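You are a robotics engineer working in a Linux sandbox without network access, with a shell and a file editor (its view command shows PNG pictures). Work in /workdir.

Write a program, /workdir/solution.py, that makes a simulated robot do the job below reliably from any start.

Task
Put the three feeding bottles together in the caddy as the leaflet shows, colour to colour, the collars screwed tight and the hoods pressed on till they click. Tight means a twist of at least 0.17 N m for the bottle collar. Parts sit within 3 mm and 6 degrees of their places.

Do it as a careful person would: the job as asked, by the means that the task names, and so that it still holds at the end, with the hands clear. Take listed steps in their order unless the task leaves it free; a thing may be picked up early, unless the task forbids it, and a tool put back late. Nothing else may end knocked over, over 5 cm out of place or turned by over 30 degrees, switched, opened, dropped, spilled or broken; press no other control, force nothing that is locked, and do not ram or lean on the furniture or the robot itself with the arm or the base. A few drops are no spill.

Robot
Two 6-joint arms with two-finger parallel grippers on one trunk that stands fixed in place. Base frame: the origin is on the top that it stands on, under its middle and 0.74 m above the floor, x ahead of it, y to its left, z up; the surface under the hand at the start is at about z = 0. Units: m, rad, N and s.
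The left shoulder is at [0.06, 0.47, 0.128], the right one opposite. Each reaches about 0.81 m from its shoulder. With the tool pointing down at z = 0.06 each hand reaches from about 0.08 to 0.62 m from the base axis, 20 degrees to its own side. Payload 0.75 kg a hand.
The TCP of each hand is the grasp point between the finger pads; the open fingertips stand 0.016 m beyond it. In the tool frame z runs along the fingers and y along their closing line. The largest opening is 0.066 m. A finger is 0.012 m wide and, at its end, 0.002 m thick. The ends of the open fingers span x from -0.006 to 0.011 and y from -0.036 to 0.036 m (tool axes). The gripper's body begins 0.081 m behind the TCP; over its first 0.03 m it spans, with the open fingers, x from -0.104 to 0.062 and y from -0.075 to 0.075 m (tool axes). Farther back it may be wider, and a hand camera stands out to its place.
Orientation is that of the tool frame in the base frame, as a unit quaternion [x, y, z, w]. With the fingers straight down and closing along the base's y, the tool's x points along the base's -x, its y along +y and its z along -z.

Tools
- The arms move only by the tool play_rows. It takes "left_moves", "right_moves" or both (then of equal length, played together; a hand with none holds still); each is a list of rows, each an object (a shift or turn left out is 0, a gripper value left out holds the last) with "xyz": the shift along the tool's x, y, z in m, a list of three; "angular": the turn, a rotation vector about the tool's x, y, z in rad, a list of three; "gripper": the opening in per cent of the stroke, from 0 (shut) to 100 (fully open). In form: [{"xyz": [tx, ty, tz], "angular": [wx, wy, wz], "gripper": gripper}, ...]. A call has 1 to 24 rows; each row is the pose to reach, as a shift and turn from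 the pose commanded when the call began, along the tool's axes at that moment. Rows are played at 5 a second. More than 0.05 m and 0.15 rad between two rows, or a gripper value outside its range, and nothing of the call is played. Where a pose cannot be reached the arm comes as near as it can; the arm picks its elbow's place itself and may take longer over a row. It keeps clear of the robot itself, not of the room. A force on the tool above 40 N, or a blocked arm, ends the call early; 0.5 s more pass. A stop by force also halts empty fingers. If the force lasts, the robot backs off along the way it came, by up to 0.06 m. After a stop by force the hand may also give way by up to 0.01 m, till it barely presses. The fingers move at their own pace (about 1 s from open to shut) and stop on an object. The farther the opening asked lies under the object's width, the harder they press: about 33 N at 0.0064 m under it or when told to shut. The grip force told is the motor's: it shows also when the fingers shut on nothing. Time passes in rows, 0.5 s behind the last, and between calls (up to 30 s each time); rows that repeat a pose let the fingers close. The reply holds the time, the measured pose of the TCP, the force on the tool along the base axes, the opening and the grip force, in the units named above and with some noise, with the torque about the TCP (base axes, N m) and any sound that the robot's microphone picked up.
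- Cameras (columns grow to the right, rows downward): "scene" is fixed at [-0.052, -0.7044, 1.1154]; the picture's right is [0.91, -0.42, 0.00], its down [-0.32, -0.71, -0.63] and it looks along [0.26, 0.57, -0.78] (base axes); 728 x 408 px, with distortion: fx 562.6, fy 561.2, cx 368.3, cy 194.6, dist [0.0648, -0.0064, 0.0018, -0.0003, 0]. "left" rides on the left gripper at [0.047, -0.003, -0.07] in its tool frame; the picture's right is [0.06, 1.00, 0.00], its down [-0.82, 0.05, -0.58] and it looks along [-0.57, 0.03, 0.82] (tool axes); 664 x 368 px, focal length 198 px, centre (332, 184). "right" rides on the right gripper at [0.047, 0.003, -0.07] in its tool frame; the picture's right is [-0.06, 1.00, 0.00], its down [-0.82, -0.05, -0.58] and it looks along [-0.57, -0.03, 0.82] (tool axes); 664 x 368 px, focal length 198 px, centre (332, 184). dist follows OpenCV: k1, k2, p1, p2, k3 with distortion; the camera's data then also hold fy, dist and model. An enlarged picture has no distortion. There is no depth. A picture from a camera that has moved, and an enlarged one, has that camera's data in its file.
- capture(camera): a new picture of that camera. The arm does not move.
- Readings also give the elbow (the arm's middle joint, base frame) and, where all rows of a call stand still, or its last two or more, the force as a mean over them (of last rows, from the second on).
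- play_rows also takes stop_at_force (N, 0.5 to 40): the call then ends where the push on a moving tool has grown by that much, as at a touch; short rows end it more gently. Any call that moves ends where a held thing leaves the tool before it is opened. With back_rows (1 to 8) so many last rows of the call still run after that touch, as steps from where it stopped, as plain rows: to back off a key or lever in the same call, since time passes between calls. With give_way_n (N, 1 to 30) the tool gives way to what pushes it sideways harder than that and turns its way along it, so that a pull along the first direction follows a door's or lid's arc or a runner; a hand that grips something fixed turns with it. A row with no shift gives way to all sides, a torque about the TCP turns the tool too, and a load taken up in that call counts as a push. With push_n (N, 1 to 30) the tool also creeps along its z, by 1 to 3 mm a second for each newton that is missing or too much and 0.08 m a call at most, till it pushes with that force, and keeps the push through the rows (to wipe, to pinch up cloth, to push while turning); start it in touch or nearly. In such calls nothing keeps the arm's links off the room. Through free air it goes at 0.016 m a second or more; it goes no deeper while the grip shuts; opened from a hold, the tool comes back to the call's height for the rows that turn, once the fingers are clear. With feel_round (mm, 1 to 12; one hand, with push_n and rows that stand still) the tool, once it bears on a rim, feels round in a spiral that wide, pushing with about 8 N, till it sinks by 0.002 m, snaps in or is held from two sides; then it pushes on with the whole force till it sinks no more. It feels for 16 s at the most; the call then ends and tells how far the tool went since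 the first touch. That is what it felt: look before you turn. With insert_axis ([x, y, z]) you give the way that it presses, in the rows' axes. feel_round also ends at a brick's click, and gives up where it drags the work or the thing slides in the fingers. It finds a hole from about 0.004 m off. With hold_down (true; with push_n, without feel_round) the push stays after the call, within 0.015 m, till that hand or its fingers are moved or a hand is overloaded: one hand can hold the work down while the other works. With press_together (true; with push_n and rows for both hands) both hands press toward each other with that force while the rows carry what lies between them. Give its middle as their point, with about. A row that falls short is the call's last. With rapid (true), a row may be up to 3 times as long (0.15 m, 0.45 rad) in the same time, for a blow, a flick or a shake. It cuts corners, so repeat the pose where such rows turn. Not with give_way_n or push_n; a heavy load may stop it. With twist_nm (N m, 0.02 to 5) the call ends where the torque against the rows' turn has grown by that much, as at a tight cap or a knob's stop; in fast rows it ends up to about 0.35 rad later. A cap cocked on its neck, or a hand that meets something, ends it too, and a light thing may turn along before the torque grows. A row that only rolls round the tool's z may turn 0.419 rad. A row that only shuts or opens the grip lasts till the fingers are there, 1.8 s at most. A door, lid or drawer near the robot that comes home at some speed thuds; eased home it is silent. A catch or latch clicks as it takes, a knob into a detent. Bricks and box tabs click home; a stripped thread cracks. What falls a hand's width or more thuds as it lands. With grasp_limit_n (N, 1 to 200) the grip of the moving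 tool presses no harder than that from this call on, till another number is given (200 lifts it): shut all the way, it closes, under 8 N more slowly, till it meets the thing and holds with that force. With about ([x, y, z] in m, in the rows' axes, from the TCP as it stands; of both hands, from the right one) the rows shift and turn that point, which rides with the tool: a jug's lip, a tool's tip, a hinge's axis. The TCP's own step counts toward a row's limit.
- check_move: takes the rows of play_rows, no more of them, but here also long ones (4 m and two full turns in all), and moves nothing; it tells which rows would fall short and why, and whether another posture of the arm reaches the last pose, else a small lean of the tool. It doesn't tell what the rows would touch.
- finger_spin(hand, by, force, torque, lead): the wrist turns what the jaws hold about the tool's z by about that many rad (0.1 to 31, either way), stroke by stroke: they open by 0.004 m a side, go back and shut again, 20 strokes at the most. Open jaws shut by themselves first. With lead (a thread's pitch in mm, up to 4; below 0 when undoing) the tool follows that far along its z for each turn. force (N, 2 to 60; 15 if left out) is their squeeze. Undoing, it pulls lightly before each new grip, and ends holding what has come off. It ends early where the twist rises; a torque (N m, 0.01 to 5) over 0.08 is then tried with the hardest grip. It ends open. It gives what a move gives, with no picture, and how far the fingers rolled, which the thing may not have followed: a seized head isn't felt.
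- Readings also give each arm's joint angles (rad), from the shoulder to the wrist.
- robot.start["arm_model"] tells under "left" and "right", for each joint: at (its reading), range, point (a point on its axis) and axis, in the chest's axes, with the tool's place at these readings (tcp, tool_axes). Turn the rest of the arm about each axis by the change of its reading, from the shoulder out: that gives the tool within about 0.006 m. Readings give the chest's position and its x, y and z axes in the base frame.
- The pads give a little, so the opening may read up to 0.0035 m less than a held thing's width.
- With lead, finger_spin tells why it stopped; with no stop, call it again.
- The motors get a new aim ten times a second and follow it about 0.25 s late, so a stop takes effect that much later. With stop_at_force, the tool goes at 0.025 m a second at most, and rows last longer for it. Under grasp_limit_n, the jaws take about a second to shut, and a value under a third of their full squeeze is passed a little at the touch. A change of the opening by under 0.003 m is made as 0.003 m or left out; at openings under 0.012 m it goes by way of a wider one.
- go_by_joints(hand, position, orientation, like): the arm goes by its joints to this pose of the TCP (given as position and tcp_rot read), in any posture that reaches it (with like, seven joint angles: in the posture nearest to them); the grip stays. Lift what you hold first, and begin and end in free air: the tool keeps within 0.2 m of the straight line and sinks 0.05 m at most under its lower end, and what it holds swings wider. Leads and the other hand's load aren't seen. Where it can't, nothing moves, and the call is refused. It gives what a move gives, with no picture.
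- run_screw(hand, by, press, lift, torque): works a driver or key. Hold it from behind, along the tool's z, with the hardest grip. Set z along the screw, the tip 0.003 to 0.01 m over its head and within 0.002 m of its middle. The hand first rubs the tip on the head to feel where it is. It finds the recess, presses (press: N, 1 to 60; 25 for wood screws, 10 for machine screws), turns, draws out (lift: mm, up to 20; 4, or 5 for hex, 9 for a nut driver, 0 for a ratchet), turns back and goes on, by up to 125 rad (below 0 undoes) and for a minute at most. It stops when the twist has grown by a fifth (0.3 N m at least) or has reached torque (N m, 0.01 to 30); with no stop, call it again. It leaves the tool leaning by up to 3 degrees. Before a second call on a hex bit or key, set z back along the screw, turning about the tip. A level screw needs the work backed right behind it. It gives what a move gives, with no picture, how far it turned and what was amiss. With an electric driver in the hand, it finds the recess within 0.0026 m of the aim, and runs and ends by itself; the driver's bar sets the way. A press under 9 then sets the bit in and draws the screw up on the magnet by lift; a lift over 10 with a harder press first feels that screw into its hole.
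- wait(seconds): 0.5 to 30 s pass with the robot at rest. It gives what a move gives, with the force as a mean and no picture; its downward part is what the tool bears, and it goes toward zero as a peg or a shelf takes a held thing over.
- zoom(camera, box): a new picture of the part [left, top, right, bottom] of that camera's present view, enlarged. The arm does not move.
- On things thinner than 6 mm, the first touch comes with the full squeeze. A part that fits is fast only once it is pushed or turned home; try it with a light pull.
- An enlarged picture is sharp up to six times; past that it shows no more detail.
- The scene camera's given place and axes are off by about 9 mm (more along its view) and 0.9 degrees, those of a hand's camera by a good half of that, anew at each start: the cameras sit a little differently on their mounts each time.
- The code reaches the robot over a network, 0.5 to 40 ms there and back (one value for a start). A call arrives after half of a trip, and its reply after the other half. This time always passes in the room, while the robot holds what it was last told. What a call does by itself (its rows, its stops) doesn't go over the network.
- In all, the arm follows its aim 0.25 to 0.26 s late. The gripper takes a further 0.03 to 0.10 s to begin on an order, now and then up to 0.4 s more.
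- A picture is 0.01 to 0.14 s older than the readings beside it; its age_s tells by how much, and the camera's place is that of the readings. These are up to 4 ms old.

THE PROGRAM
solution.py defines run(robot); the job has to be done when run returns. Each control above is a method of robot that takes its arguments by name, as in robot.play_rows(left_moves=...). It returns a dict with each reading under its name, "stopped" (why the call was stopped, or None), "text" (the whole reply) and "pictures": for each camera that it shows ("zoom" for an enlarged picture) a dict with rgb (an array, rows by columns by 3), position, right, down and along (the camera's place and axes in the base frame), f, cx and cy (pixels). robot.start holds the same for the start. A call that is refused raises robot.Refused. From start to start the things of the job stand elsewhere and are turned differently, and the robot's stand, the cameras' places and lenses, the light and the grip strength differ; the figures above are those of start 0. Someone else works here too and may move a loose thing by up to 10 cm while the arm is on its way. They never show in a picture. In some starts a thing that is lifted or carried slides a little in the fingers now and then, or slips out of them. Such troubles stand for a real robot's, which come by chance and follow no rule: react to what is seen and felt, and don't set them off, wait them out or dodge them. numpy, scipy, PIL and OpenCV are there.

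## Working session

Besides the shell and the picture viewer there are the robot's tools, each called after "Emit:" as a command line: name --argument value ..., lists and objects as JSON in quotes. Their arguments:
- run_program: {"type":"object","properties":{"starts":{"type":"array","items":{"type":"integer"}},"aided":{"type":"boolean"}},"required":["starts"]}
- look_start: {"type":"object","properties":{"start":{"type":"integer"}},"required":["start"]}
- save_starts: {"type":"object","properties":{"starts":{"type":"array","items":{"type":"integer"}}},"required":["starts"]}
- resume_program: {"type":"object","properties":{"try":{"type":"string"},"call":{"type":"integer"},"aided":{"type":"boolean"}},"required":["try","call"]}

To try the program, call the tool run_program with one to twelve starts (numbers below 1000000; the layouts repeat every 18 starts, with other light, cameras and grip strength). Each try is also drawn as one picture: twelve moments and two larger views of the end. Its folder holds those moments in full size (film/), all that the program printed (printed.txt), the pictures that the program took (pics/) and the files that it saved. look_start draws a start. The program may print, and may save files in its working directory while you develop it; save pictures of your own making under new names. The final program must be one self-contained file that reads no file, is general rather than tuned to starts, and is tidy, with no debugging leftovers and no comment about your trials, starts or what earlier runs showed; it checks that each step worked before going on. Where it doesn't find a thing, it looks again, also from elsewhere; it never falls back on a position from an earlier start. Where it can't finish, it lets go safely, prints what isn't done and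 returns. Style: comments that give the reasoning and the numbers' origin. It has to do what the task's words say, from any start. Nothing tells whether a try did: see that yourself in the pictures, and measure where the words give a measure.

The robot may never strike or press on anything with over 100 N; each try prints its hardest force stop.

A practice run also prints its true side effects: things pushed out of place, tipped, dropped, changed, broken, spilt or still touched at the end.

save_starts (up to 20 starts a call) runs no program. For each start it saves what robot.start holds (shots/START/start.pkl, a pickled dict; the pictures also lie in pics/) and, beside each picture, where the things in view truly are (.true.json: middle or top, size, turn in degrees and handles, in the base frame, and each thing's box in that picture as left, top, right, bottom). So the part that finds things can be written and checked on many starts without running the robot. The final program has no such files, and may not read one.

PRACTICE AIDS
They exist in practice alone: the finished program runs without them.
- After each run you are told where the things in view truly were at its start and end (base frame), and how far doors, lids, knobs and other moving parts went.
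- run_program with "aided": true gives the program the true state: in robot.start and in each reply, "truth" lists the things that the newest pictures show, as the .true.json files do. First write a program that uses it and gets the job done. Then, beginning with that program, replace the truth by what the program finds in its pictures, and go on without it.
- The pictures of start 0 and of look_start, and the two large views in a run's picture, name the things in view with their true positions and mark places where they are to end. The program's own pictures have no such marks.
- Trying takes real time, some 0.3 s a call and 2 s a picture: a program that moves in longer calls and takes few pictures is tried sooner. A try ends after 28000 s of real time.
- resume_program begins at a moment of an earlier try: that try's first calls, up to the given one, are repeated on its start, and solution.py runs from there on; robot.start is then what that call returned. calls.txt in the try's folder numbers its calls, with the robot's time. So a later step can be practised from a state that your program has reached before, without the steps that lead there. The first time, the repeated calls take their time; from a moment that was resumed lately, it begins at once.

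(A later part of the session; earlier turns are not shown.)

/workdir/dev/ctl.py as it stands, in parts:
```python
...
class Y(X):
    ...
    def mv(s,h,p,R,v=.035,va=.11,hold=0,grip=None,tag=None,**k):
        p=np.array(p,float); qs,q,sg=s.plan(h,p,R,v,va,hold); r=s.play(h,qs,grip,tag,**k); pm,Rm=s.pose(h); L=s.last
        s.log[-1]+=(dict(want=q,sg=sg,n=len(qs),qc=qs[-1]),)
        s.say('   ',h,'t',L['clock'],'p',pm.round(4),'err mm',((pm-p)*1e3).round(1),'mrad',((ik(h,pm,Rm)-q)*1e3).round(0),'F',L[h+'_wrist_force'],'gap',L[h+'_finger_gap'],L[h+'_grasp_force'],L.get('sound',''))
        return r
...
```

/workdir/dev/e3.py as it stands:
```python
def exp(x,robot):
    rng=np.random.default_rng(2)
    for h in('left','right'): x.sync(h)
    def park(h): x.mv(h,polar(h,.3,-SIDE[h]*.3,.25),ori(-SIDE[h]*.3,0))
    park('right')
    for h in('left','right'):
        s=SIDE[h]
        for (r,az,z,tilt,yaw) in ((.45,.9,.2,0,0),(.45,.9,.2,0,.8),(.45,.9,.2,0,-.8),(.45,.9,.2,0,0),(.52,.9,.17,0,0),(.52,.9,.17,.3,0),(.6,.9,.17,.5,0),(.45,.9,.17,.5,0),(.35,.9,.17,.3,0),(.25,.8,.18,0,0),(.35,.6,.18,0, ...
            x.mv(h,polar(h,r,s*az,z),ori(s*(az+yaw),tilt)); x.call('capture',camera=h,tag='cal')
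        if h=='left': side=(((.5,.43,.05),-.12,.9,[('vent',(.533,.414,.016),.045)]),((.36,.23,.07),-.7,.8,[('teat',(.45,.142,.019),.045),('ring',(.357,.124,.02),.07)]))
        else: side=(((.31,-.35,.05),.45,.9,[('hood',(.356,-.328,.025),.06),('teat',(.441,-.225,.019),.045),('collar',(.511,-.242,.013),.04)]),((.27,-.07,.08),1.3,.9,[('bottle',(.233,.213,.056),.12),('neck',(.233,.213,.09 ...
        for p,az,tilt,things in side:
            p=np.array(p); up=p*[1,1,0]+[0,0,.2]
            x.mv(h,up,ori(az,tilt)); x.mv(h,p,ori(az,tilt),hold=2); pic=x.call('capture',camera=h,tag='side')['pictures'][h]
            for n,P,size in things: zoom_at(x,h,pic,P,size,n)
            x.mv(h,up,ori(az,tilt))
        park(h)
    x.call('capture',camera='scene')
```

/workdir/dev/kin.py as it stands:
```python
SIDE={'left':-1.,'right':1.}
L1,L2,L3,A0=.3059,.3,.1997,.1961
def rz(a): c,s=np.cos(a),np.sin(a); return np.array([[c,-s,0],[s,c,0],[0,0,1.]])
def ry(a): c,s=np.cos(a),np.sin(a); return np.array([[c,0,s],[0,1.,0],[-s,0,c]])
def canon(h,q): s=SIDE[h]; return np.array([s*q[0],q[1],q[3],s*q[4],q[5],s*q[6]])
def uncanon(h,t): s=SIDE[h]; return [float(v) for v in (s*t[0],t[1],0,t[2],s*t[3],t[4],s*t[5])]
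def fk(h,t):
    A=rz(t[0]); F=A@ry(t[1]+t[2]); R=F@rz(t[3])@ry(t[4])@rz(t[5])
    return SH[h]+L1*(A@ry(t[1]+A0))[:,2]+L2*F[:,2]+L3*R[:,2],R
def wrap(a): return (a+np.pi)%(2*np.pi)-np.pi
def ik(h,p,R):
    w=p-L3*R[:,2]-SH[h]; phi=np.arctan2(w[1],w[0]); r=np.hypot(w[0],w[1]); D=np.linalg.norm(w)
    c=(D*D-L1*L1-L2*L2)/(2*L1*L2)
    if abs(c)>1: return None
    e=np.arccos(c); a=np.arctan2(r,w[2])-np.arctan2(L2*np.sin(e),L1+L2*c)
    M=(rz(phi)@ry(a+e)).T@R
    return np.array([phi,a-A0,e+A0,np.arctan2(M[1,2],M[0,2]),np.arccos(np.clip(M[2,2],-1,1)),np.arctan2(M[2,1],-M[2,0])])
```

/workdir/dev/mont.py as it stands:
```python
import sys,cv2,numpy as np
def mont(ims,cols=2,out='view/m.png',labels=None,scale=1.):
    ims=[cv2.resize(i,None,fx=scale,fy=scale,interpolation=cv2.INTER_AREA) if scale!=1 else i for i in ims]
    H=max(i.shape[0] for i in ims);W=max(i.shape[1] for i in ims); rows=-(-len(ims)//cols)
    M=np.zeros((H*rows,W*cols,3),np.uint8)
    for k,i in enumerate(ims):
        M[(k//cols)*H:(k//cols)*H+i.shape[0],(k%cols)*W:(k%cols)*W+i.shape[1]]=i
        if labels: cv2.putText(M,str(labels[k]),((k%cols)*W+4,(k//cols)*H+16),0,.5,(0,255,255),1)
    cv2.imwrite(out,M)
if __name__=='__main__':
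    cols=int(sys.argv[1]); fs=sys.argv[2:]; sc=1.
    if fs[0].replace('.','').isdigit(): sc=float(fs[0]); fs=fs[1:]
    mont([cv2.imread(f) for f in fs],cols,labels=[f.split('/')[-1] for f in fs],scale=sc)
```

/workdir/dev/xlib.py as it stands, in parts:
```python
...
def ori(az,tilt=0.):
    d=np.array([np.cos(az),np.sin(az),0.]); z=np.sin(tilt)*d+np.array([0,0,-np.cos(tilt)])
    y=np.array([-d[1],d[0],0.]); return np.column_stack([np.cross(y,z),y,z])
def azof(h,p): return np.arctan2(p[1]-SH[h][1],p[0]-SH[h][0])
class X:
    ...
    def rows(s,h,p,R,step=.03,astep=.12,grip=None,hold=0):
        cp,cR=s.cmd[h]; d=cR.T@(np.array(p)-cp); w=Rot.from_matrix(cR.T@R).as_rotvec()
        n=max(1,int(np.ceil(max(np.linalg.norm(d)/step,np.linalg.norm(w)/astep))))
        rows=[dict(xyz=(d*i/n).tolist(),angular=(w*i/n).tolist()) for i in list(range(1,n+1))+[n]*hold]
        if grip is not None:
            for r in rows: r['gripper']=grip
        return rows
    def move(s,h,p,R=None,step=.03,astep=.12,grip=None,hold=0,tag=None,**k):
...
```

```bash
cd /workdir; d=$(ls -d runs/* | tail -1); grep -v '^#' $d/log.txt | cut -c1-110 | head -30; python3 -c "
import pickle
L=pickle.load(open('$d/log.pkl','rb'))
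print({str(t) for e in L for t in e[2].get('truth',[]) if 'leaf' in t['name'] or not 'bottle' in t['name']})"; python3 dev/mont.py 2 $d/pics/*zoom.png
```

```text
    left t 0.8 p [0.3269 0.1369 0.2128] err mm [-1.   1.7 -5.8] deg [0.69 0.57 0.  ] F [-10.9, 13.2, -9.0] M [
    right t 1.6 p [ 0.3173 -0.158   0.216 ] err mm [-0.8 -1.7 -4. ] deg [-0.34  0.23 -0.  ] F [-7.4, -9.0, -4.
    right t 6.0 p [ 0.3477 -0.558   0.2501] err mm [1.1 0.7 0.1] mrad [ 3.  0. -1.  1. -4. -2.] F [-9.1, 3.7, 
    left t 9.3 p [0.3402 0.1175 0.1993] err mm [ 0.5 -0.  -0.7] mrad [ 1.  2. -1. -1.  1. -4.] F [-10.5, 13.7,
    left t 12.3 p [0.3405 0.1176 0.2001] err mm [0.8 0.1 0.1] mrad [ 1. -1.  2.  2. -4.  0.] F [6.9, -8.0, 3.4
    left t 17.9 p [0.3405 0.1167 0.1985] err mm [ 0.8 -0.8 -1.5] mrad [ 1.  3.  1. -1. -5.  3.] F [7.4, -9.5, 
    left t 20.9 p [0.3396 0.1176 0.2017] err mm [-0.1  0.1  1.7] mrad [-1. -5.  1.  3. -2. -3.] F [-4.5, 4.9, 
    left t 22.6 p [0.3826 0.0627 0.1706] err mm [-0.6  0.   0.6] mrad [-1. -2.  1.  0.  1. -3.] F [-17.1, 19.8
    left t 24.4 p [0.3841 0.0623 0.1703] err mm [ 0.9 -0.4  0.3] mrad [ 0.  3. -5.  2.  3. -0.] F [13.3, -16.6
    left t 25.9 p [0.4308 0.0013 0.1702] err mm [-2.2  1.3  0.2] mrad [-0. -9. 13. -5. -3.  3.] F [-14.7, 16.4
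    left t 28.1 p [0.3413 0.1174 0.1712] err mm [ 1.6 -0.1  1.2] mrad [ 4. -0. -2. -5. -3. 11.] F [10.6, -12.9
    left t 29.9 p [0.2781 0.1958 0.17  ] err mm [ 0.5 -0.   0. ] mrad [-1. -1.  2.  5. -4. -1.] F [9.6, -9.3, 
    left t 31.7 p [0.2347 0.2903 0.1814] err mm [ 0.5 -0.4  1.4] mrad [-2. -4. -2.  3. -2. -1.] F [7.3, -9.1, 
    left t 33.5 p [0.3468 0.2711 0.1785] err mm [-2.1 -1.3 -1.5] mrad [-5.  1.  3. -2.  1.  0.] F [-11.6, 6.7,
    left t 35.3 p [0.4326 0.2177 0.1586] err mm [ 1.2  1.8 -1.4] mrad [ 6.  5. -2. -2.  3.  4.] F [-15.2, 9.2,
    left t 36.7 p [0.3895 0.1646 0.1578] err mm [ 0.2  1.3 -2.2] mrad [ 2.  0.  7.  1. -5. -5.] F [-12.2, 11.3
    left t 38.1 p [0.4288 0.2148 0.1626] err mm [-2.6 -1.1  2.6] mrad [-6. -5. -2.  1.  9. -1.] F [-14.9, 9.7,
    left t 39.7 p [0.4322 0.2167 0.2496] err mm [ 0.8  0.8 -0.4] mrad [ 2.  1.  0. -0. -1.  4.] F [-16.3, 12.3
    left t 41.3 p [0.4295 0.2153 0.1608] err mm [-1.9 -0.6  0.8] mrad [-3. -8.  9. -1. -6. -2.] F [4.2, -1.9, 
    left t 43.5 p [0.396  0.3664 0.1599] err mm [ 1.6 -0.2 -0.1] mrad [ 0.  1. -1.  1. -6. -1.] F [14.4, -5.4,
    left t 47.1 p [0.264  0.0703 0.17  ] err mm [-0.1  1.3  0. ] mrad [ 0. -1.  0.  1.  6.  0.] F [-5.7, 15.4,
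    left t 50.7 p [0.2406 0.1125 0.1708] err mm [-0.8 -1.   0.8] mrad [-4. -0. -2.  1.  0. -3.] F [7.4, -15.9,
    left t 55.8 p [0.2415 0.1137 0.17  ] err mm [0.1 0.2 0. ] mrad [ 1. -1.  2. -2. -1.  7.] F [-0.9, -0.7, -2
    left t 59.6 p [0.3658 0.2127 0.1697] err mm [-0.1  0.4 -0.3] mrad [ 1.  2. -2. -0.  4.  2.] F [-12.5, 9.4,
    left t 64.6 p [0.3663 0.2123 0.1705] err mm [ 0.4 -0.   0.5] mrad [-0. -2.  1.  1. -3.  6.] F [-4.0, 2.5, 
    left t 68.4 p [0.4994 0.4291 0.2002] err mm [-0.6 -0.9  0.2] mrad [ -4.  -2.   1.  14.   1. -18.] F [2.1, 
    left t 70.2 p [0.5013 0.4306 0.1241] err mm [ 1.3  0.6 74.1] mrad [   -7.  -197.   -86.  2476.  -229. -248
set()
```

```bash
cd /workdir; cat > /tmp/a.py <<'EOF'
import pickle,json,numpy as np,cv2
S=700; M=np.full((S,2*S,3),255,np.uint8); cols={'bottle':(0,0,255),'vent':(255,100,0),'teat':(0,200,255),'collar':(0,160,0),'hood':(200,0,200),'caddy':(0,0,0)}
for s in range(18):
    st=pickle.load(open(f'shots/{s}/start.pkl','rb')); out=''
    for c in('scene','left','right'):
        p=st['pictures'][c]; im=p['rgb'].astype(np.float32); H,W=im.shape[:2]
        v,u=np.mgrid[:H,:W]; d=p['along']+((u-p['cx'])/p['f'])[...,None]*p['right']+((v-p['cy'])/p['f'])[...,None]*p['down']
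        t=-p['position'][2]/d[...,2]; P=p['position']+t[...,None]*d
        on=(t>0)&(P[...,0]>.1)&(P[...,0]<.58)&(abs(P[...,1])<.5); g=im.mean(2); on&=g>np.percentile(g[on],50)*.8
        ref=np.median(im[on]/g[on][:,None],0); out+=f' {c} {ref.round(2)} {np.median(g[on]):.0f}'
        b=cv2.GaussianBlur(im,(0,0),1)/ref; l=np.log(b+8); A=np.stack([l[...,0]-l[...,1],(l[...,0]+l[...,1])/2-l[...,2]],-1)
        for t in json.load(open(f'shots/{s}/pics/000_{c}.true.json'))['things']:
            if 'box' not in t or 'leaf' in t['name']: continue
            x0,y0,x1,y1=t['box']; a=A[y0:y1,x0:x1].reshape(-1,2); a=a[np.linalg.norm(a,axis=1)>.15]
            for q in a[np.random.permutation(len(a))[:25]]:
                cv2.circle(M,(int(S/2+q[0]*220+(S if c!='scene' else 0)),int(S*.6-q[1]*220)),1,cols[t['name'].split()[-1]],-1)
    print(s,out)
for o in(0,S):
    for k in np.arange(-1.5,2,.5):
        cv2.line(M,(int(o+S/2+k*220),0),(int(o+S/2+k*220),S),(180,180,180) if k else (0,0,0),1); cv2.line(M,(o,int(S*.6-k*220)),(o+S,int(S*.6-k*220)),(180,180,180) if k else (0,0,0),1)
cv2.imwrite('view/m.png',M)
EOF
python3 /tmp/a.py | head -8
```

```text
0  scene [1.04 1.02 0.94] 95 left [1.06 1.01 0.93] 119 right [1.04 1.01 0.95] 121
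1  scene [1.03 1.02 0.94] 107 left [1.06 1.01 0.93] 113 right [1.03 1.02 0.94] 131
2  scene [1.07 1.   0.93] 104 left [1.07 0.99 0.94] 127 right [1.05 1.   0.94] 140
3  scene [0.97 1.01 1.02] 96 left [0.96 1.01 1.03] 113 right [0.98 1.   1.02] 121
4  scene [1.   0.99 1.  ] 125 left [1.01 1.   0.99] 155 right [1.02 0.99 0.99] 127
5  scene [1.03 1.01 0.95] 114 left [1.02 1.01 0.97] 137 right [1.03 1.   0.97] 149
6  scene [1.02 1.01 0.97] 104 left [1.01 1.   0.99] 113 right [1.02 1.01 0.97] 119
7  scene [0.99 1.   1.02] 133 left [1.   0.99 1.  ] 147 right [1. 1. 1.] 152
```

View /workdir/view/m.png

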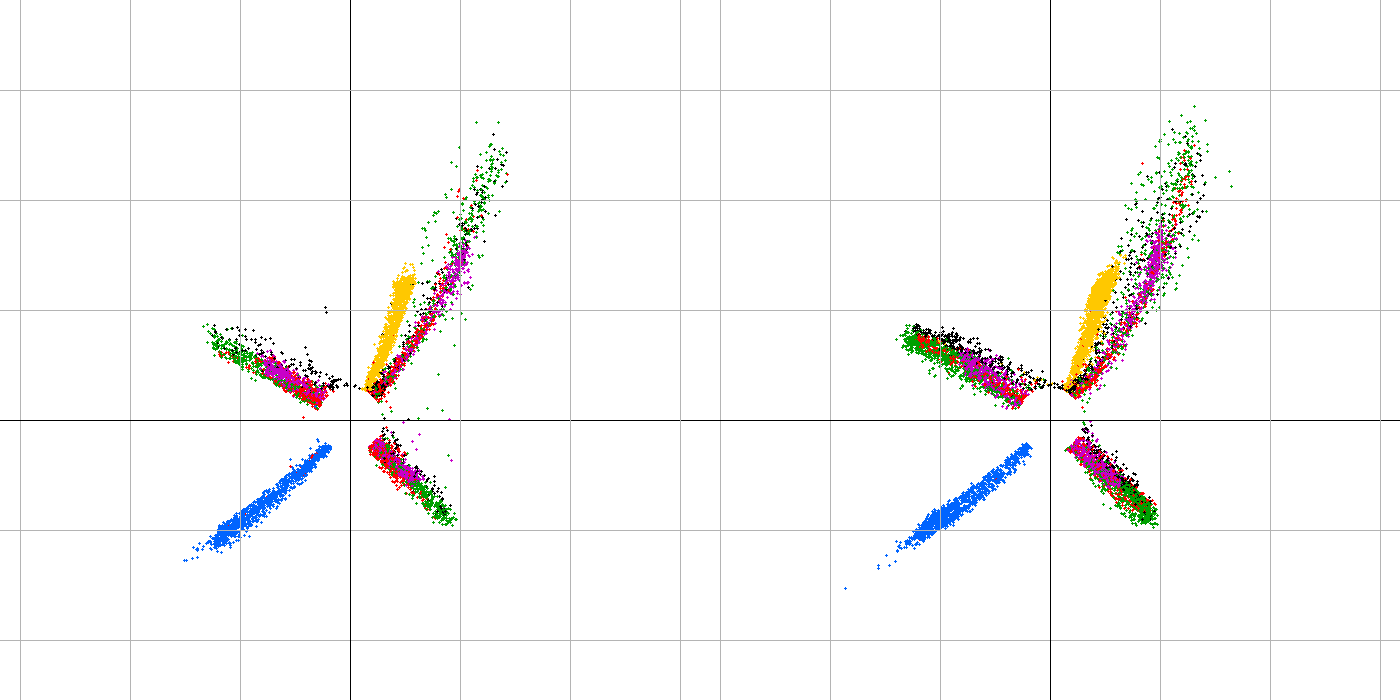

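```bash
cd /workdir; python3 - <<'EOF'
s=open('dev/kin.py').read()
a=s.index("    return np.array([phi,a-A0")
s=s[:a]+'''    r1=np.arctan(M[1,2]*M[0,2]/(M[0,2]**2+1e-6)); w=np.arctan2(M[0,2]*np.cos(r1)+M[1,2]*np.sin(r1),M[2,2]); N=(rz(r1)@ry(w)).T@M
    return np.array([phi,a-A0,e+A0,r1,w,np.arctan2(N[1,0],N[0,0])])
'''
open('dev/kin.py','w').write(s)
s=open('dev/e3.py').read()
s=s.replace("        for (r,az,z,tilt,yaw) in (","        for (r,az,z,tilt,yaw) in [] if h=='left' else (")
s=s.replace("((.5,.43,.05),-.12,.9,","((.5,.42,.04),None,.9,").replace("((.36,.23,.07),-.7,.8,","((.39,.19,.05),None,.9,").replace("(.31,-.35,.05),.45,.9","(.31,-.35,.045),None,.9").replace("((.27,-.07,.08),1.3,.9","((.26,-.05,.08),None,.9")
s=s.replace("p=np.array(p); up","p=np.array(p); az=azof(h,p); up")
s=s.replace("x.mv(h,up,ori(az,tilt)); x.mv(h,p,ori(az,tilt),hold=2)","x.mv(h,up,ori(az,.4)); x.move(h,up,ori(az,tilt)); x.move(h,p+[0,0,-.003],ori(az,tilt),hold=2)").replace("            x.mv(h,up,ori(az,tilt))\n","            x.move(h,up,ori(az,.4))\n")
open('dev/e3.py','w').write(s)
EOF
cat dev/xlib.py dev/kin.py dev/ctl.py dev/e3.py > solution.py
```

```text
(no output)
```

Emit:
run_program --starts '[0]' --aided true

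```text
start 0: the program ran to its end; ended at 110 s after 80 calls; force stops 0; side effects: none; picture: runs/007_start0/film.png
truly, at the start (base frame, m): bottle caddy middle [0.355, 0.124, 0.017], turned -91.0 degrees; vented feeding bottle middle [0.299, 0.473, 0.056], turned 53.0 degrees; bottle vent middle [0.303, 0.569, 0.016], turned -146.0 degrees; bottle teat middle [0.259, 0.317, 0.019], turned 61.0 degrees; vented feeding bottle middle [0.132, 0.209, 0.056], turned -174.0 degrees; bottle vent middle [0.533, 0.414, 0.016], turned 44.0 degrees; bottle teat middle [0.45, 0.142, 0.019], turned 94.0 degrees; vented feeding bottle middle [0.233, 0.213, 0.056], turned 45.0 degrees; bottle vent middle [0.475, 0.33, 0.016], turned 27.0 degrees; bottle teat middle [0.441, -0.225, 0.019], turned -172.0 degrees; bottle collar middle [0.23, 0.004, 0.013], turned 131.0 degrees; bottle hood middle [0.529, 0.072, 0.025], turned -20.0 degrees; bottle collar middle [0.535, -0.15, 0.013], turned 141.0 degrees; bottle hood middle [0.341, -0.204, 0.025], turned 63.0 degrees; bottle collar middle [0.511, -0.242, 0.013], turned 114.0 degrees; bottle hood middle [0.356, -0.328, 0.025], turned -66.0 degrees
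truly, at the end (base frame, m): bottle caddy middle [0.355, 0.124, 0.017], turned -91.0 degrees; vented feeding bottle middle [0.299, 0.473, 0.056], turned 53.0 degrees; bottle vent middle [0.303, 0.569, 0.016], turned -146.0 degrees; bottle teat middle [0.259, 0.317, 0.019], turned 61.0 degrees; vented feeding bottle middle [0.132, 0.209, 0.056], turned -174.0 degrees; bottle vent middle [0.533, 0.414, 0.016], turned 44.0 degrees; bottle teat middle [0.45, 0.142, 0.019], turned 94.0 degrees; vented feeding bottle middle [0.233, 0.213, 0.056], turned 45.0 degrees; bottle vent middle [0.475, 0.33, 0.016], turned 27.0 degrees; bottle teat middle [0.441, -0.225, 0.019], turned -172.0 degrees; bottle collar middle [0.23, 0.004, 0.013], turned 131.0 degrees; bottle hood middle [0.529, 0.072, 0.025], turned -20.0 degrees; bottle collar middle [0.535, -0.15, 0.013], turned 141.0 degrees; bottle hood middle [0.341, -0.204, 0.025], turned 63.0 degrees; bottle collar middle [0.511, -0.242, 0.013], turned 114.0 degrees; bottle hood middle [0.356, -0.328, 0.025], turned -66.0 degrees
```

```bash
cd /workdir; d=$(ls -d runs/* | tail -1); python3 -c "
import pickle
L=pickle.load(open('$d/log.pkl','rb'))
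print({str(t) for e in L for t in e[2].get('truth',[]) if 'leaf' in t['name'] or not 'bottle' in t['name']})"; python3 dev/mont.py 2 $d/pics/*zoom.png
```

```text
set()
```

View /workdir/view/m.png

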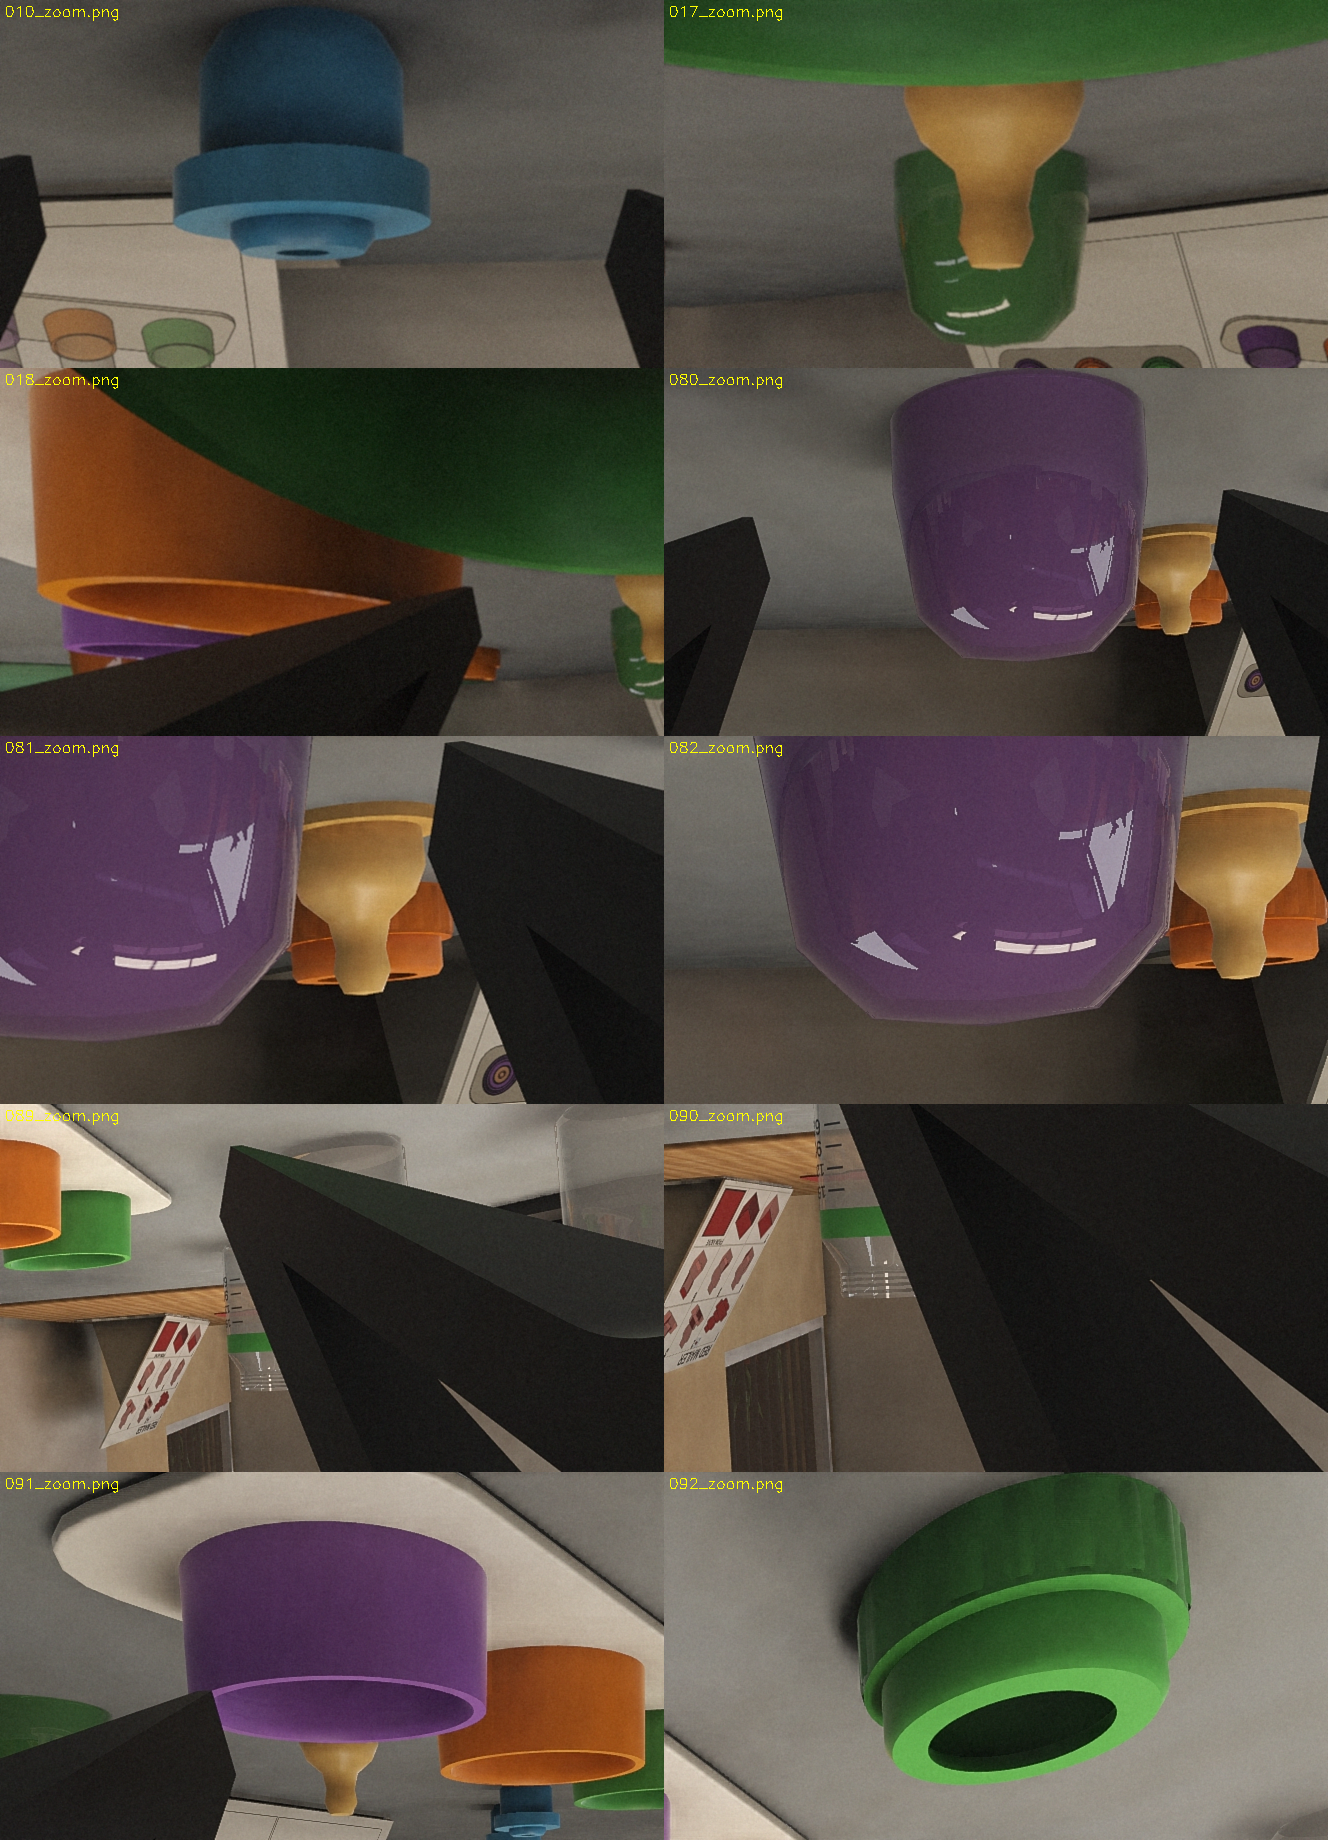

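```bash
cd /workdir; cat > dev/vis0.py <<'EOF'
import numpy as np, cv2, pickle
from scipy.spatial.transform import Rotation as Rot
from scipy.ndimage import map_coordinates
np.set_printoptions(suppress=True,linewidth=200,precision=4)
PROF={'vent':[(12.5,0),(15,5),(15,20),(18.5,20),(18.5,27),(10.5,27),(10.5,30),(9.5,31.4)],
'teat':[(18.5,0),(18.5,2),(15,2),(15,10),(13.5,15),(6.5,22),(5.3,28),(6,33),(4.5,38)],
'collar':[(26,0),(26,16),(22.5,16),(22.5,26)],
'hood':[(26,0),(26,15),(23,38),(15,47),(.1,49)],
'ring':[(30,4),(30,34),(27.5,34),(27,4)],
'bottle':[(26.2,68),(26.2,80)]}
PROF={k:np.array(v,float)*1e-3 for k,v in PROF.items()}
HUE={'orange':48,'amber':66,'green':160,'blue':220,'purple':310}
class View:
    def __init__(s,pic,white=None):
        rgb=pic['rgb']; s.f,s.c=pic['f'],np.array([pic['cx'],pic['cy']])
        if 'dist' in pic:
            K=np.array([[pic['f'],0,pic['cx']],[0,pic['fy'],pic['cy']],[0,0,1]]); N=K.copy(); N[1,1]=s.f
            rgb=cv2.undistort(rgb,K,np.array(pic['dist']),None,N)
        s.raw=rgb; s.eye=np.array(pic['position'],float); s.R=Rot.from_matrix(np.column_stack([pic['right'],pic['down'],pic['along']])).as_matrix()
        s.eye0,s.R0=s.eye.copy(),s.R.copy(); s.H,s.W=rgb.shape[:2]
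        im=cv2.GaussianBlur(rgb.astype(np.float32),(0,0),.7)
        if white is None: white=np.array([1.04,1.01,.95])
        im=im/white.astype(np.float32); s.im=im; s.grey=im.mean(2)
        s.a=im[...,0]-im[...,1]; s.b=(im[...,0]+im[...,1])/2-im[...,2]
        s.sat=np.hypot(s.a,s.b)/(s.grey+15); s.hue=np.degrees(np.arctan2(s.b,s.a))%360
        s.cls=np.zeros((s.H,s.W),np.uint8)
        for i,(lo,hi) in enumerate(((25,58),(58,85),(125,185),(195,245),(285,340))): s.cls[(s.hue>=lo)&(s.hue<hi)&(s.sat>(.3 if i<2 else .2))]=i+1
    def proj(s,P):
        Q=(P-s.eye)@s.R; return Q[...,:2]/np.maximum(Q[...,2:],1e-3)*s.f+s.c-.5,Q[...,2]
CI={k:i+1 for i,k in enumerate(HUE)}
def frame(th,eye):
    z=th['axis']; d=eye-th['p']; H=d@z; x=d-H*z; D=np.linalg.norm(x); x=x/D
    return np.array([x,np.cross(z,x),z]),D,H
PHI=np.linspace(0,2*np.pi,48,endpoint=False)+.03
def paint(v,th):
    pr=PROF[th['kind']]; F,D,H=frame(th,v.eye); m=np.zeros((v.H,v.W),np.uint8); phi=PHI
    if th['kind']=='bottle':
        if D<=pr[0,0]: return m
        phi=np.linspace(-1,1,25)*np.arccos(pr[0,0]/D)
    P=th['p']+np.stack([pr[:,:1]*np.cos(phi),pr[:,:1]*np.sin(phi),pr[:,1:]+0*phi],-1)@F; uv,z=v.proj(P)
    if z.min()<.012: return m
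    uv=np.round(np.clip(uv,-4000,4000)*8).astype(np.int32)
    if th['kind']=='bottle': cv2.fillPoly(m,[np.r_[uv[0],uv[1,::-1]]],1,shift=3); return m
    for i in range(1 if th['kind']=='ring' else len(pr)-1): cv2.fillConvexPoly(m,cv2.convexHull(uv[i:i+2].reshape(-1,2)),1,shift=3)
    if th['kind']=='ring':
        a=np.zeros_like(m); b=np.zeros_like(m); cv2.fillConvexPoly(a,uv[-1],1,shift=3); cv2.fillConvexPoly(b,uv[-2],1,shift=3); m[(a&b)>0]=0
    return m
def outline(v,th):
    pr=PROF[th['kind']]; F,D,H=frame(th,v.eye); d=np.diff(pr,axis=0); L=np.linalg.norm(d,axis=1); N=np.c_[d[:,1],-d[:,0]]/L[:,None]
    N=np.r_[[[0,-1.]],N,[[0,-1.] if th['kind']=='ring' else [0,1.]]]; P=[];Nn=[];idx=[]; e=np.array([D,0,H]); px=np.hypot(D,H)/v.f
    for i,(r,z) in enumerate(pr):
        n=int(np.clip(2*np.pi*r/px/3,16,72)); phi=(np.arange(n)+.5)*2*np.pi/n
        f0,f1=[N[k,0]*(D*np.cos(phi)-r)+N[k,1]*(H-z) for k in(i,i+1)]
        if th['kind']=='bottle': f0,f1=D*np.cos(phi)-r,-1
        if N[i,0]*N[i+1,1]-N[i,1]*N[i+1,0]<=0: continue
        for a in phi[f0*f1<0]:
            c,s=np.cos(a),np.sin(a); X=np.array([r*c,r*s,z]); n3=np.cross(X-e,[-s,c,0]); b=N[i]+N[i+1]
            if th['kind']=='bottle': b=np.array([0,2*i-1.])
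            n3*=np.sign(n3@[b[0]*c,b[0]*s,b[1]])/np.linalg.norm(n3); P.append(X); Nn.append(n3); idx.append((i,0.,a))
    for i in range(len(d)):
        nr,nz=N[i+1]
        if nr<.05: continue
        c=(nr*pr[i,0]+nz*(pr[i,1]-H))/(nr*D)
        if abs(c)>=1: continue
        n=int(np.clip(L[i]*D/np.hypot(D,H)/px/3,1,12))
        for t in (np.arange(n)+.5)/n:
            r,z=pr[i]+t*d[i]
            for s in(np.sqrt(1-c*c),-np.sqrt(1-c*c)): P.append([r*c,r*s,z]); Nn.append([nr*c,nr*s,nz]); idx.append((i,t,np.arctan2(s,c)))
    if not P: return np.zeros((0,3)),np.zeros((0,3)),np.zeros((0,3)),F
    return th['p']+np.array(P)@F,np.array(Nn)@F,np.array(idx),F
def ids(v,things):
    I=np.full((v.H,v.W),-1,np.int16); M={}
    for k in sorted(range(len(things)),key=lambda k:-np.linalg.norm(things[k]['p']+things[k]['axis']*PROF[things[k]['kind']][:,1].mean()-v.eye)):
        M[k]=paint(v,things[k]); I[M[k]>0]=k
    return I,M
def edges(v,things,reach):
    I,M=ids(v,things); out=[]
    for k,th in enumerate(things):
        if (I==k).sum()<30: continue
        P,N,idx,F=outline(v,th); uv,z=v.proj(P); n2=(N@v.R)[:,:2]; nl=np.linalg.norm(n2,axis=1); n2/=nl[:,None]
        ok=(uv>reach+3).all(1)&(uv<np.array([v.W,v.H])-reach-4).all(1); P,N,idx,uv,z,n2,nl=[a[ok] for a in(P,N,idx,uv,z,n2,nl)]
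        at=lambda t:I[tuple(np.round(uv+t*n2).astype(int).T[::-1])]
        same=np.array([t['col']==th['col'] or {t['col'],th['col']}=={'orange','amber'} for t in things]+[False])
        ok=(at(-1.2)==k)&~same[at(1.8)]&~same[at(3.5)]; P,N,idx,uv,z,n2,nl=[a[ok] for a in(P,N,idx,uv,z,n2,nl)]
        if not len(P): continue
        t=np.arange(-reach-2.5,reach+2.6,.5); S=(uv[:,None]+t[:,None]*n2[:,None]).astype(np.float32)
        g=lambda im,m=cv2.INTER_LINEAR:cv2.remap(im,S[...,0],S[...,1],m,borderMode=cv2.BORDER_REPLICATE)
        a=np.radians(HUE[th['col']]); c=g(v.a)*np.cos(a)+g(v.b)*np.sin(a); gr=g(v.grey); cl=g(v.cls,cv2.INTER_NEAREST)==CI[th['col']]
        step=c[:,3:-7]+c[:,4:-6]-c[:,6:-4]-c[:,7:-3]; ins=cl[:,1:-9]|cl[:,3:-7]; outs=~cl[:,10:]
        sc=np.where(ins&outs,step,0)*(1-.3*np.abs(t[5:-5])/reach); j=sc.argmax(1); r=np.arange(len(j)); jm=np.clip(j,1,step.shape[1]-2)
        s0,s1,s2=step[r,jm-1],step[r,jm],step[r,jm+1]; e=t[5:-5][jm]+.25*np.clip((s0-s2)/np.minimum(s0-2*s1+s2,-1e-6),-1,1)
        dark=gr[r,j+10]<38
        ok=(sc[r,j]>6)&(j==jm)&~dark
        out.append(dict(k=k,P=P[ok],N=N[ok],e=(e*z*nl/v.f)[ok],px=(z*nl/v.f)[ok],idx=idx[ok],F=F,uv=(uv+e[:,None]*n2)[ok],n=len(ok)))
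    return out
def coarse(v,things,win):
    I,M=ids(v,things); rows=[]
    for k,th in enumerate(things):
        m=M[k]
        if m.sum()<40: continue
        x,y,w,h=cv2.boundingRect(m); T=cv2.copyMakeBorder(m[y:y+h,x:x+w],4,4,4,4,0).astype(np.float32)
        if x==0 or y==0 or x+w==v.W or y+h==v.H: continue
        T=2*T-cv2.dilate(T,np.ones((7,7))); C=np.pad((v.cls==CI[th['col']]).astype(np.float32),win+4)[y:y+h+2*win+8,x:x+w+2*win+8]
        s=cv2.matchTemplate(C,T,cv2.TM_CCORR)/m.sum(); j,i=np.unravel_index(s.argmax(),s.shape)
        if s.max()<.5: continue
        P=th['p']+th['axis']*PROF[th['kind']][:,1].mean(); uv,z=v.proj(P); q=(uv+.5-v.c)/v.f
        rows.append(dict(k=k,P=np.array([P,P]),N=np.array([[1,0,-q[0]],[0,1,-q[1]]])@v.R.T,e=np.array([i-win,j-win])*z/v.f,px=np.ones(2)*z/v.f*3))
    return rows
def solve(v,E,sp=.01,sr=.06):
    if not E: return None
    P,N,e,px=[np.concatenate([o[k] for o in E]) for k in('P','N','e','px')]
    J=-np.c_[N,np.cross(P-v.eye,N)]; sig=np.hypot(.5*px,2e-4); x0=np.r_[v.eye-v.eye0,Rot.from_matrix(v.R@v.R0.T).as_rotvec()]; W=np.diag(1/np.r_[[sp]*3,[sr]*3]**2); x=np.zeros(6)
    for it in range(8):
        w=1/sig**2/(1+((e-J@x)/sig/(2 if it>2 else 6))**2); A=J.T@(w[:,None]*J)+W; x=np.linalg.solve(A,J.T@(w*e)-W@x0)
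    v.eye=v.eye+x[:3]; v.R=Rot.from_rotvec(x[3:]).as_matrix()@v.R
    return np.median(np.abs(e-J@x)/px),len(e),A
def register(v,things,win=30):
    solve(v,coarse(v,things,win)); solve(v,coarse(v,things,win//3))
    for reach in(6,4,3,2,2): E=edges(v,things,reach); r=solve(v,E)
    return r,E
def draw(v,things,E=None):
    im=np.ascontiguousarray(np.clip(v.raw[...,::-1]*1.3,0,255).astype(np.uint8))
    for th in things:
        if paint(v,th).any():
            for p in v.proj(outline(v,th)[0])[0]: cv2.circle(im,tuple(np.round(p).astype(int).tolist()),0,(255,255,255),-1)
    return im
def T(kind,col,x,y): return dict(kind=kind,col=col,p=np.array([x,y,0.]),axis=np.array([0,0,1.]))
def start0():
    a=np.radians(-91); u=np.array([np.cos(a),np.sin(a)])*.092; c=np.array([.355,.124])
    return [T('ring','green',*(c-u)),T('ring','orange',*c),T('ring','purple',*(c+u)),T('bottle','green',.299,.473),T('bottle','orange',.132,.209),T('bottle','purple',.233,.213),
    T('vent','blue',.303,.569),T('vent','blue',.533,.414),T('vent','blue',.475,.33),T('teat','amber',.259,.317),T('teat','amber',.45,.142),T('teat','amber',.441,-.225),
    T('collar','green',.23,.004),T('collar','orange',.535,-.15),T('collar','purple',.511,-.242),T('hood','green',.529,.072),T('hood','orange',.341,-.204),T('hood','purple',.356,-.328)]
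EOF
cat > dev/fit0.py <<'EOF'
import sys; sys.path.insert(0,'dev')
from vis0 import *
from mont import mont
import time
things=start0(); V=[]
for d in('003','006','007'):
    log=pickle.load(open(f'runs/{d}_start0/log.pkl','rb')); last=None
    for i,e in enumerate(log[1:]):
        for cam,pic in e[3].items():
            v=View(pic); v.cam=e[1]['camera']; v.name=f'{d}:{i+1}{cam[0]}'; v.read=e[6]; v.zoom=cam=='zoom'; v.tag=e[4]
            if v.zoom: v.eye,v.R=last.eye.copy(),last.R.copy()
            t=time.time(); r,E=register(v,things); 
            if not v.zoom: last=v
            if r is None: continue
            V.append(v); v.r=r
            print(v.name,v.cam,f'{r[0]:.2f} {r[1]} {len(E)}',((v.eye-v.eye0)*1e3).round(1),np.degrees(Rot.from_matrix(v.R@v.R0.T).as_rotvec()).round(1)) if '-v' in sys.argv else 0
pickle.dump(V,open('/tmp/V.pkl','wb'))
mont([draw(v,things) for v in [V[i] for i in(2,5,11,14,20,45)]])
EOF
time python3 dev/fit0.py -v | awk 'NR<=45'
```

```text
003:29l left 0.32 386 17 [ 0.3  4.5 -9.5] [-1.6 -1.  -4.6]
003:33l left 0.07 21 2 [ 6.7  7.8 -6.3] [-0.  -1.9 -2.1]
003:35l left 0.19 69 2 [6.2 4.9 1. ] [ 1.8 -0.  -2.7]
003:36z left 0.20 100 1 [ 5.4 -0.  -1.5] [ 1.8 -1.1  0.1]
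003:39l left 0.26 293 13 [ 5.5  5.4 -4.3] [ 1.6 -1.7 -4. ]
003:41l left 0.26 257 10 [ 4.4  5.3 -5.3] [ 1.6 -2.  -3.7]
003:42z left 0.26 219 4 [ 5.   5.9 -5.6] [ 1.9 -2.  -3.9]
003:45l left 0.70 187 8 [-1.1  2.6 -8.6] [-0.3 -3.9 -3.8]
003:47l left 0.29 209 9 [ 3.1  1.5 -1.5] [ 0.8 -2.6 -3.4]
003:48z left 0.31 235 6 [ 4.8  0.7 -2.4] [ 0.7 -2.5 -3.5]
003:51r right 0.25 205 8 [-5.1 -2.4  6.4] [ 0.7 -0.3  0.3]
003:53r right 0.23 167 7 [-2.4 -4.9  3.4] [ 0.7 -0.6  0.3]
003:54z right 0.35 176 3 [-1.  -5.8  4.8] [1.2 0.5 0.3]
003:57r right 0.26 279 16 [-1.4 -0.6  5.6] [0.9 0.2 0.3]
003:59r right 0.25 222 12 [-3.5 -4.4  5.2] [ 0.8  0.1 -0.2]
003:60z right 0.24 319 6 [-2.3 -5.1  3.8] [ 1. -0.  0.]
006:5l left 0.27 407 11 [  4.7   2.7 -14.5] [-2.4 -0.5 -4.4]
006:7l left 0.44 388 12 [  1.2  -3.1 -11.3] [-2.  -0.5 -4.5]
006:9l left 0.27 394 13 [ -4.5   7.8 -16.5] [-2.2 -2.6 -4.9]
006:11l left 0.27 407 11 [  4.6   2.3 -13.8] [-2.5 -0.6 -4.5]
006:13l left 0.40 315 10 [  1.   3. -13.] [-2.2 -1.3 -4.7]
006:15l left 0.25 229 8 [ -1.2  -1.9 -12.1] [-0.6 -3.6 -4.5]
006:17l left 0.25 169 6 [13.  -0.9 -4.1] [-0.3 -1.4 -4.8]
006:19l left 0.32 312 10 [ 2.  -3.7 -8.5] [ 0.  -3.6 -3.9]
006:21l left 0.68 430 12 [ 3.8 -3.7 -7.2] [-0.6 -1.8 -4.2]
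006:23l left 0.25 487 16 [  2.4  -0.6 -10.3] [-1.6 -1.  -4.5]
006:25l left 0.30 339 14 [ 4.   0.4 -7.9] [-1.4 -0.7 -4.3]
006:27l left 0.71 382 13 [ 1.1 -0.2 -9.2] [-1.2 -1.6 -4.3]
006:29l left 0.34 370 12 [ 4.4  1.1 -9.9] [-1.8 -0.6 -4.5]
006:31l left 0.69 392 13 [ 0.5 -0.3 -9.5] [-1.2 -1.8 -4.3]
006:33l left 0.31 339 13 [  1.2  -1.2 -10. ] [-1.  -1.4 -4.6]
006:35l left 0.68 380 13 [ 0.7 -0.7 -9.5] [-1.1 -1.7 -4.3]
006:37l left 0.25 241 15 [ 2.6  0.2 -9.3] [-1.1 -1.7 -4.3]
006:39l left 0.25 413 12 [  8.2   4.7 -11.5] [-1.6 -0.5 -5. ]
006:41l left 0.27 461 17 [-1.4  3.9 -8.7] [-1.4 -0.6 -4.4]
006:43l left 0.27 405 11 [  8.3   1.5 -13.8] [-2.5  0.1 -5. ]
006:45l left 0.39 380 14 [  0.  -10.8  -8.6] [-0.6 -0.4 -4.7]
006:47l left 0.27 402 13 [ 3.5 -0.5 -8. ] [-1.4 -0.8 -4.4]
006:50l left 0.09 25 1 [5.8 3.4 0.4] [ 2.7 -1.5  1.1]
006:51z left 0.12 49 1 [5.1 2.8 0.1] [ 3.3 -1.8  0.9]
007:7l left 0.26 130 2 [ 3.9  3.1 -1.2] [ 3.1 -2.9 -0.1]
007:8z left 0.66 145 1 [5.  1.6 1.1] [ 3.2 -1.8  0.5]
007:13l left 0.39 127 9 [ 9.7 -0.2  0.6] [ 1.9 -3.6 -2.7]
007:14z left 0.38 177 3 [5.4 3.2 1.7] [ 1.  -2.6 -2.4]
007:15z left 0.36 69 9 [ 3.6 -0.9  2.6] [ 1.2 -2.  -0.8]
real	1m24.730s
user	1m2.998s
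sys	0m7.416s
```

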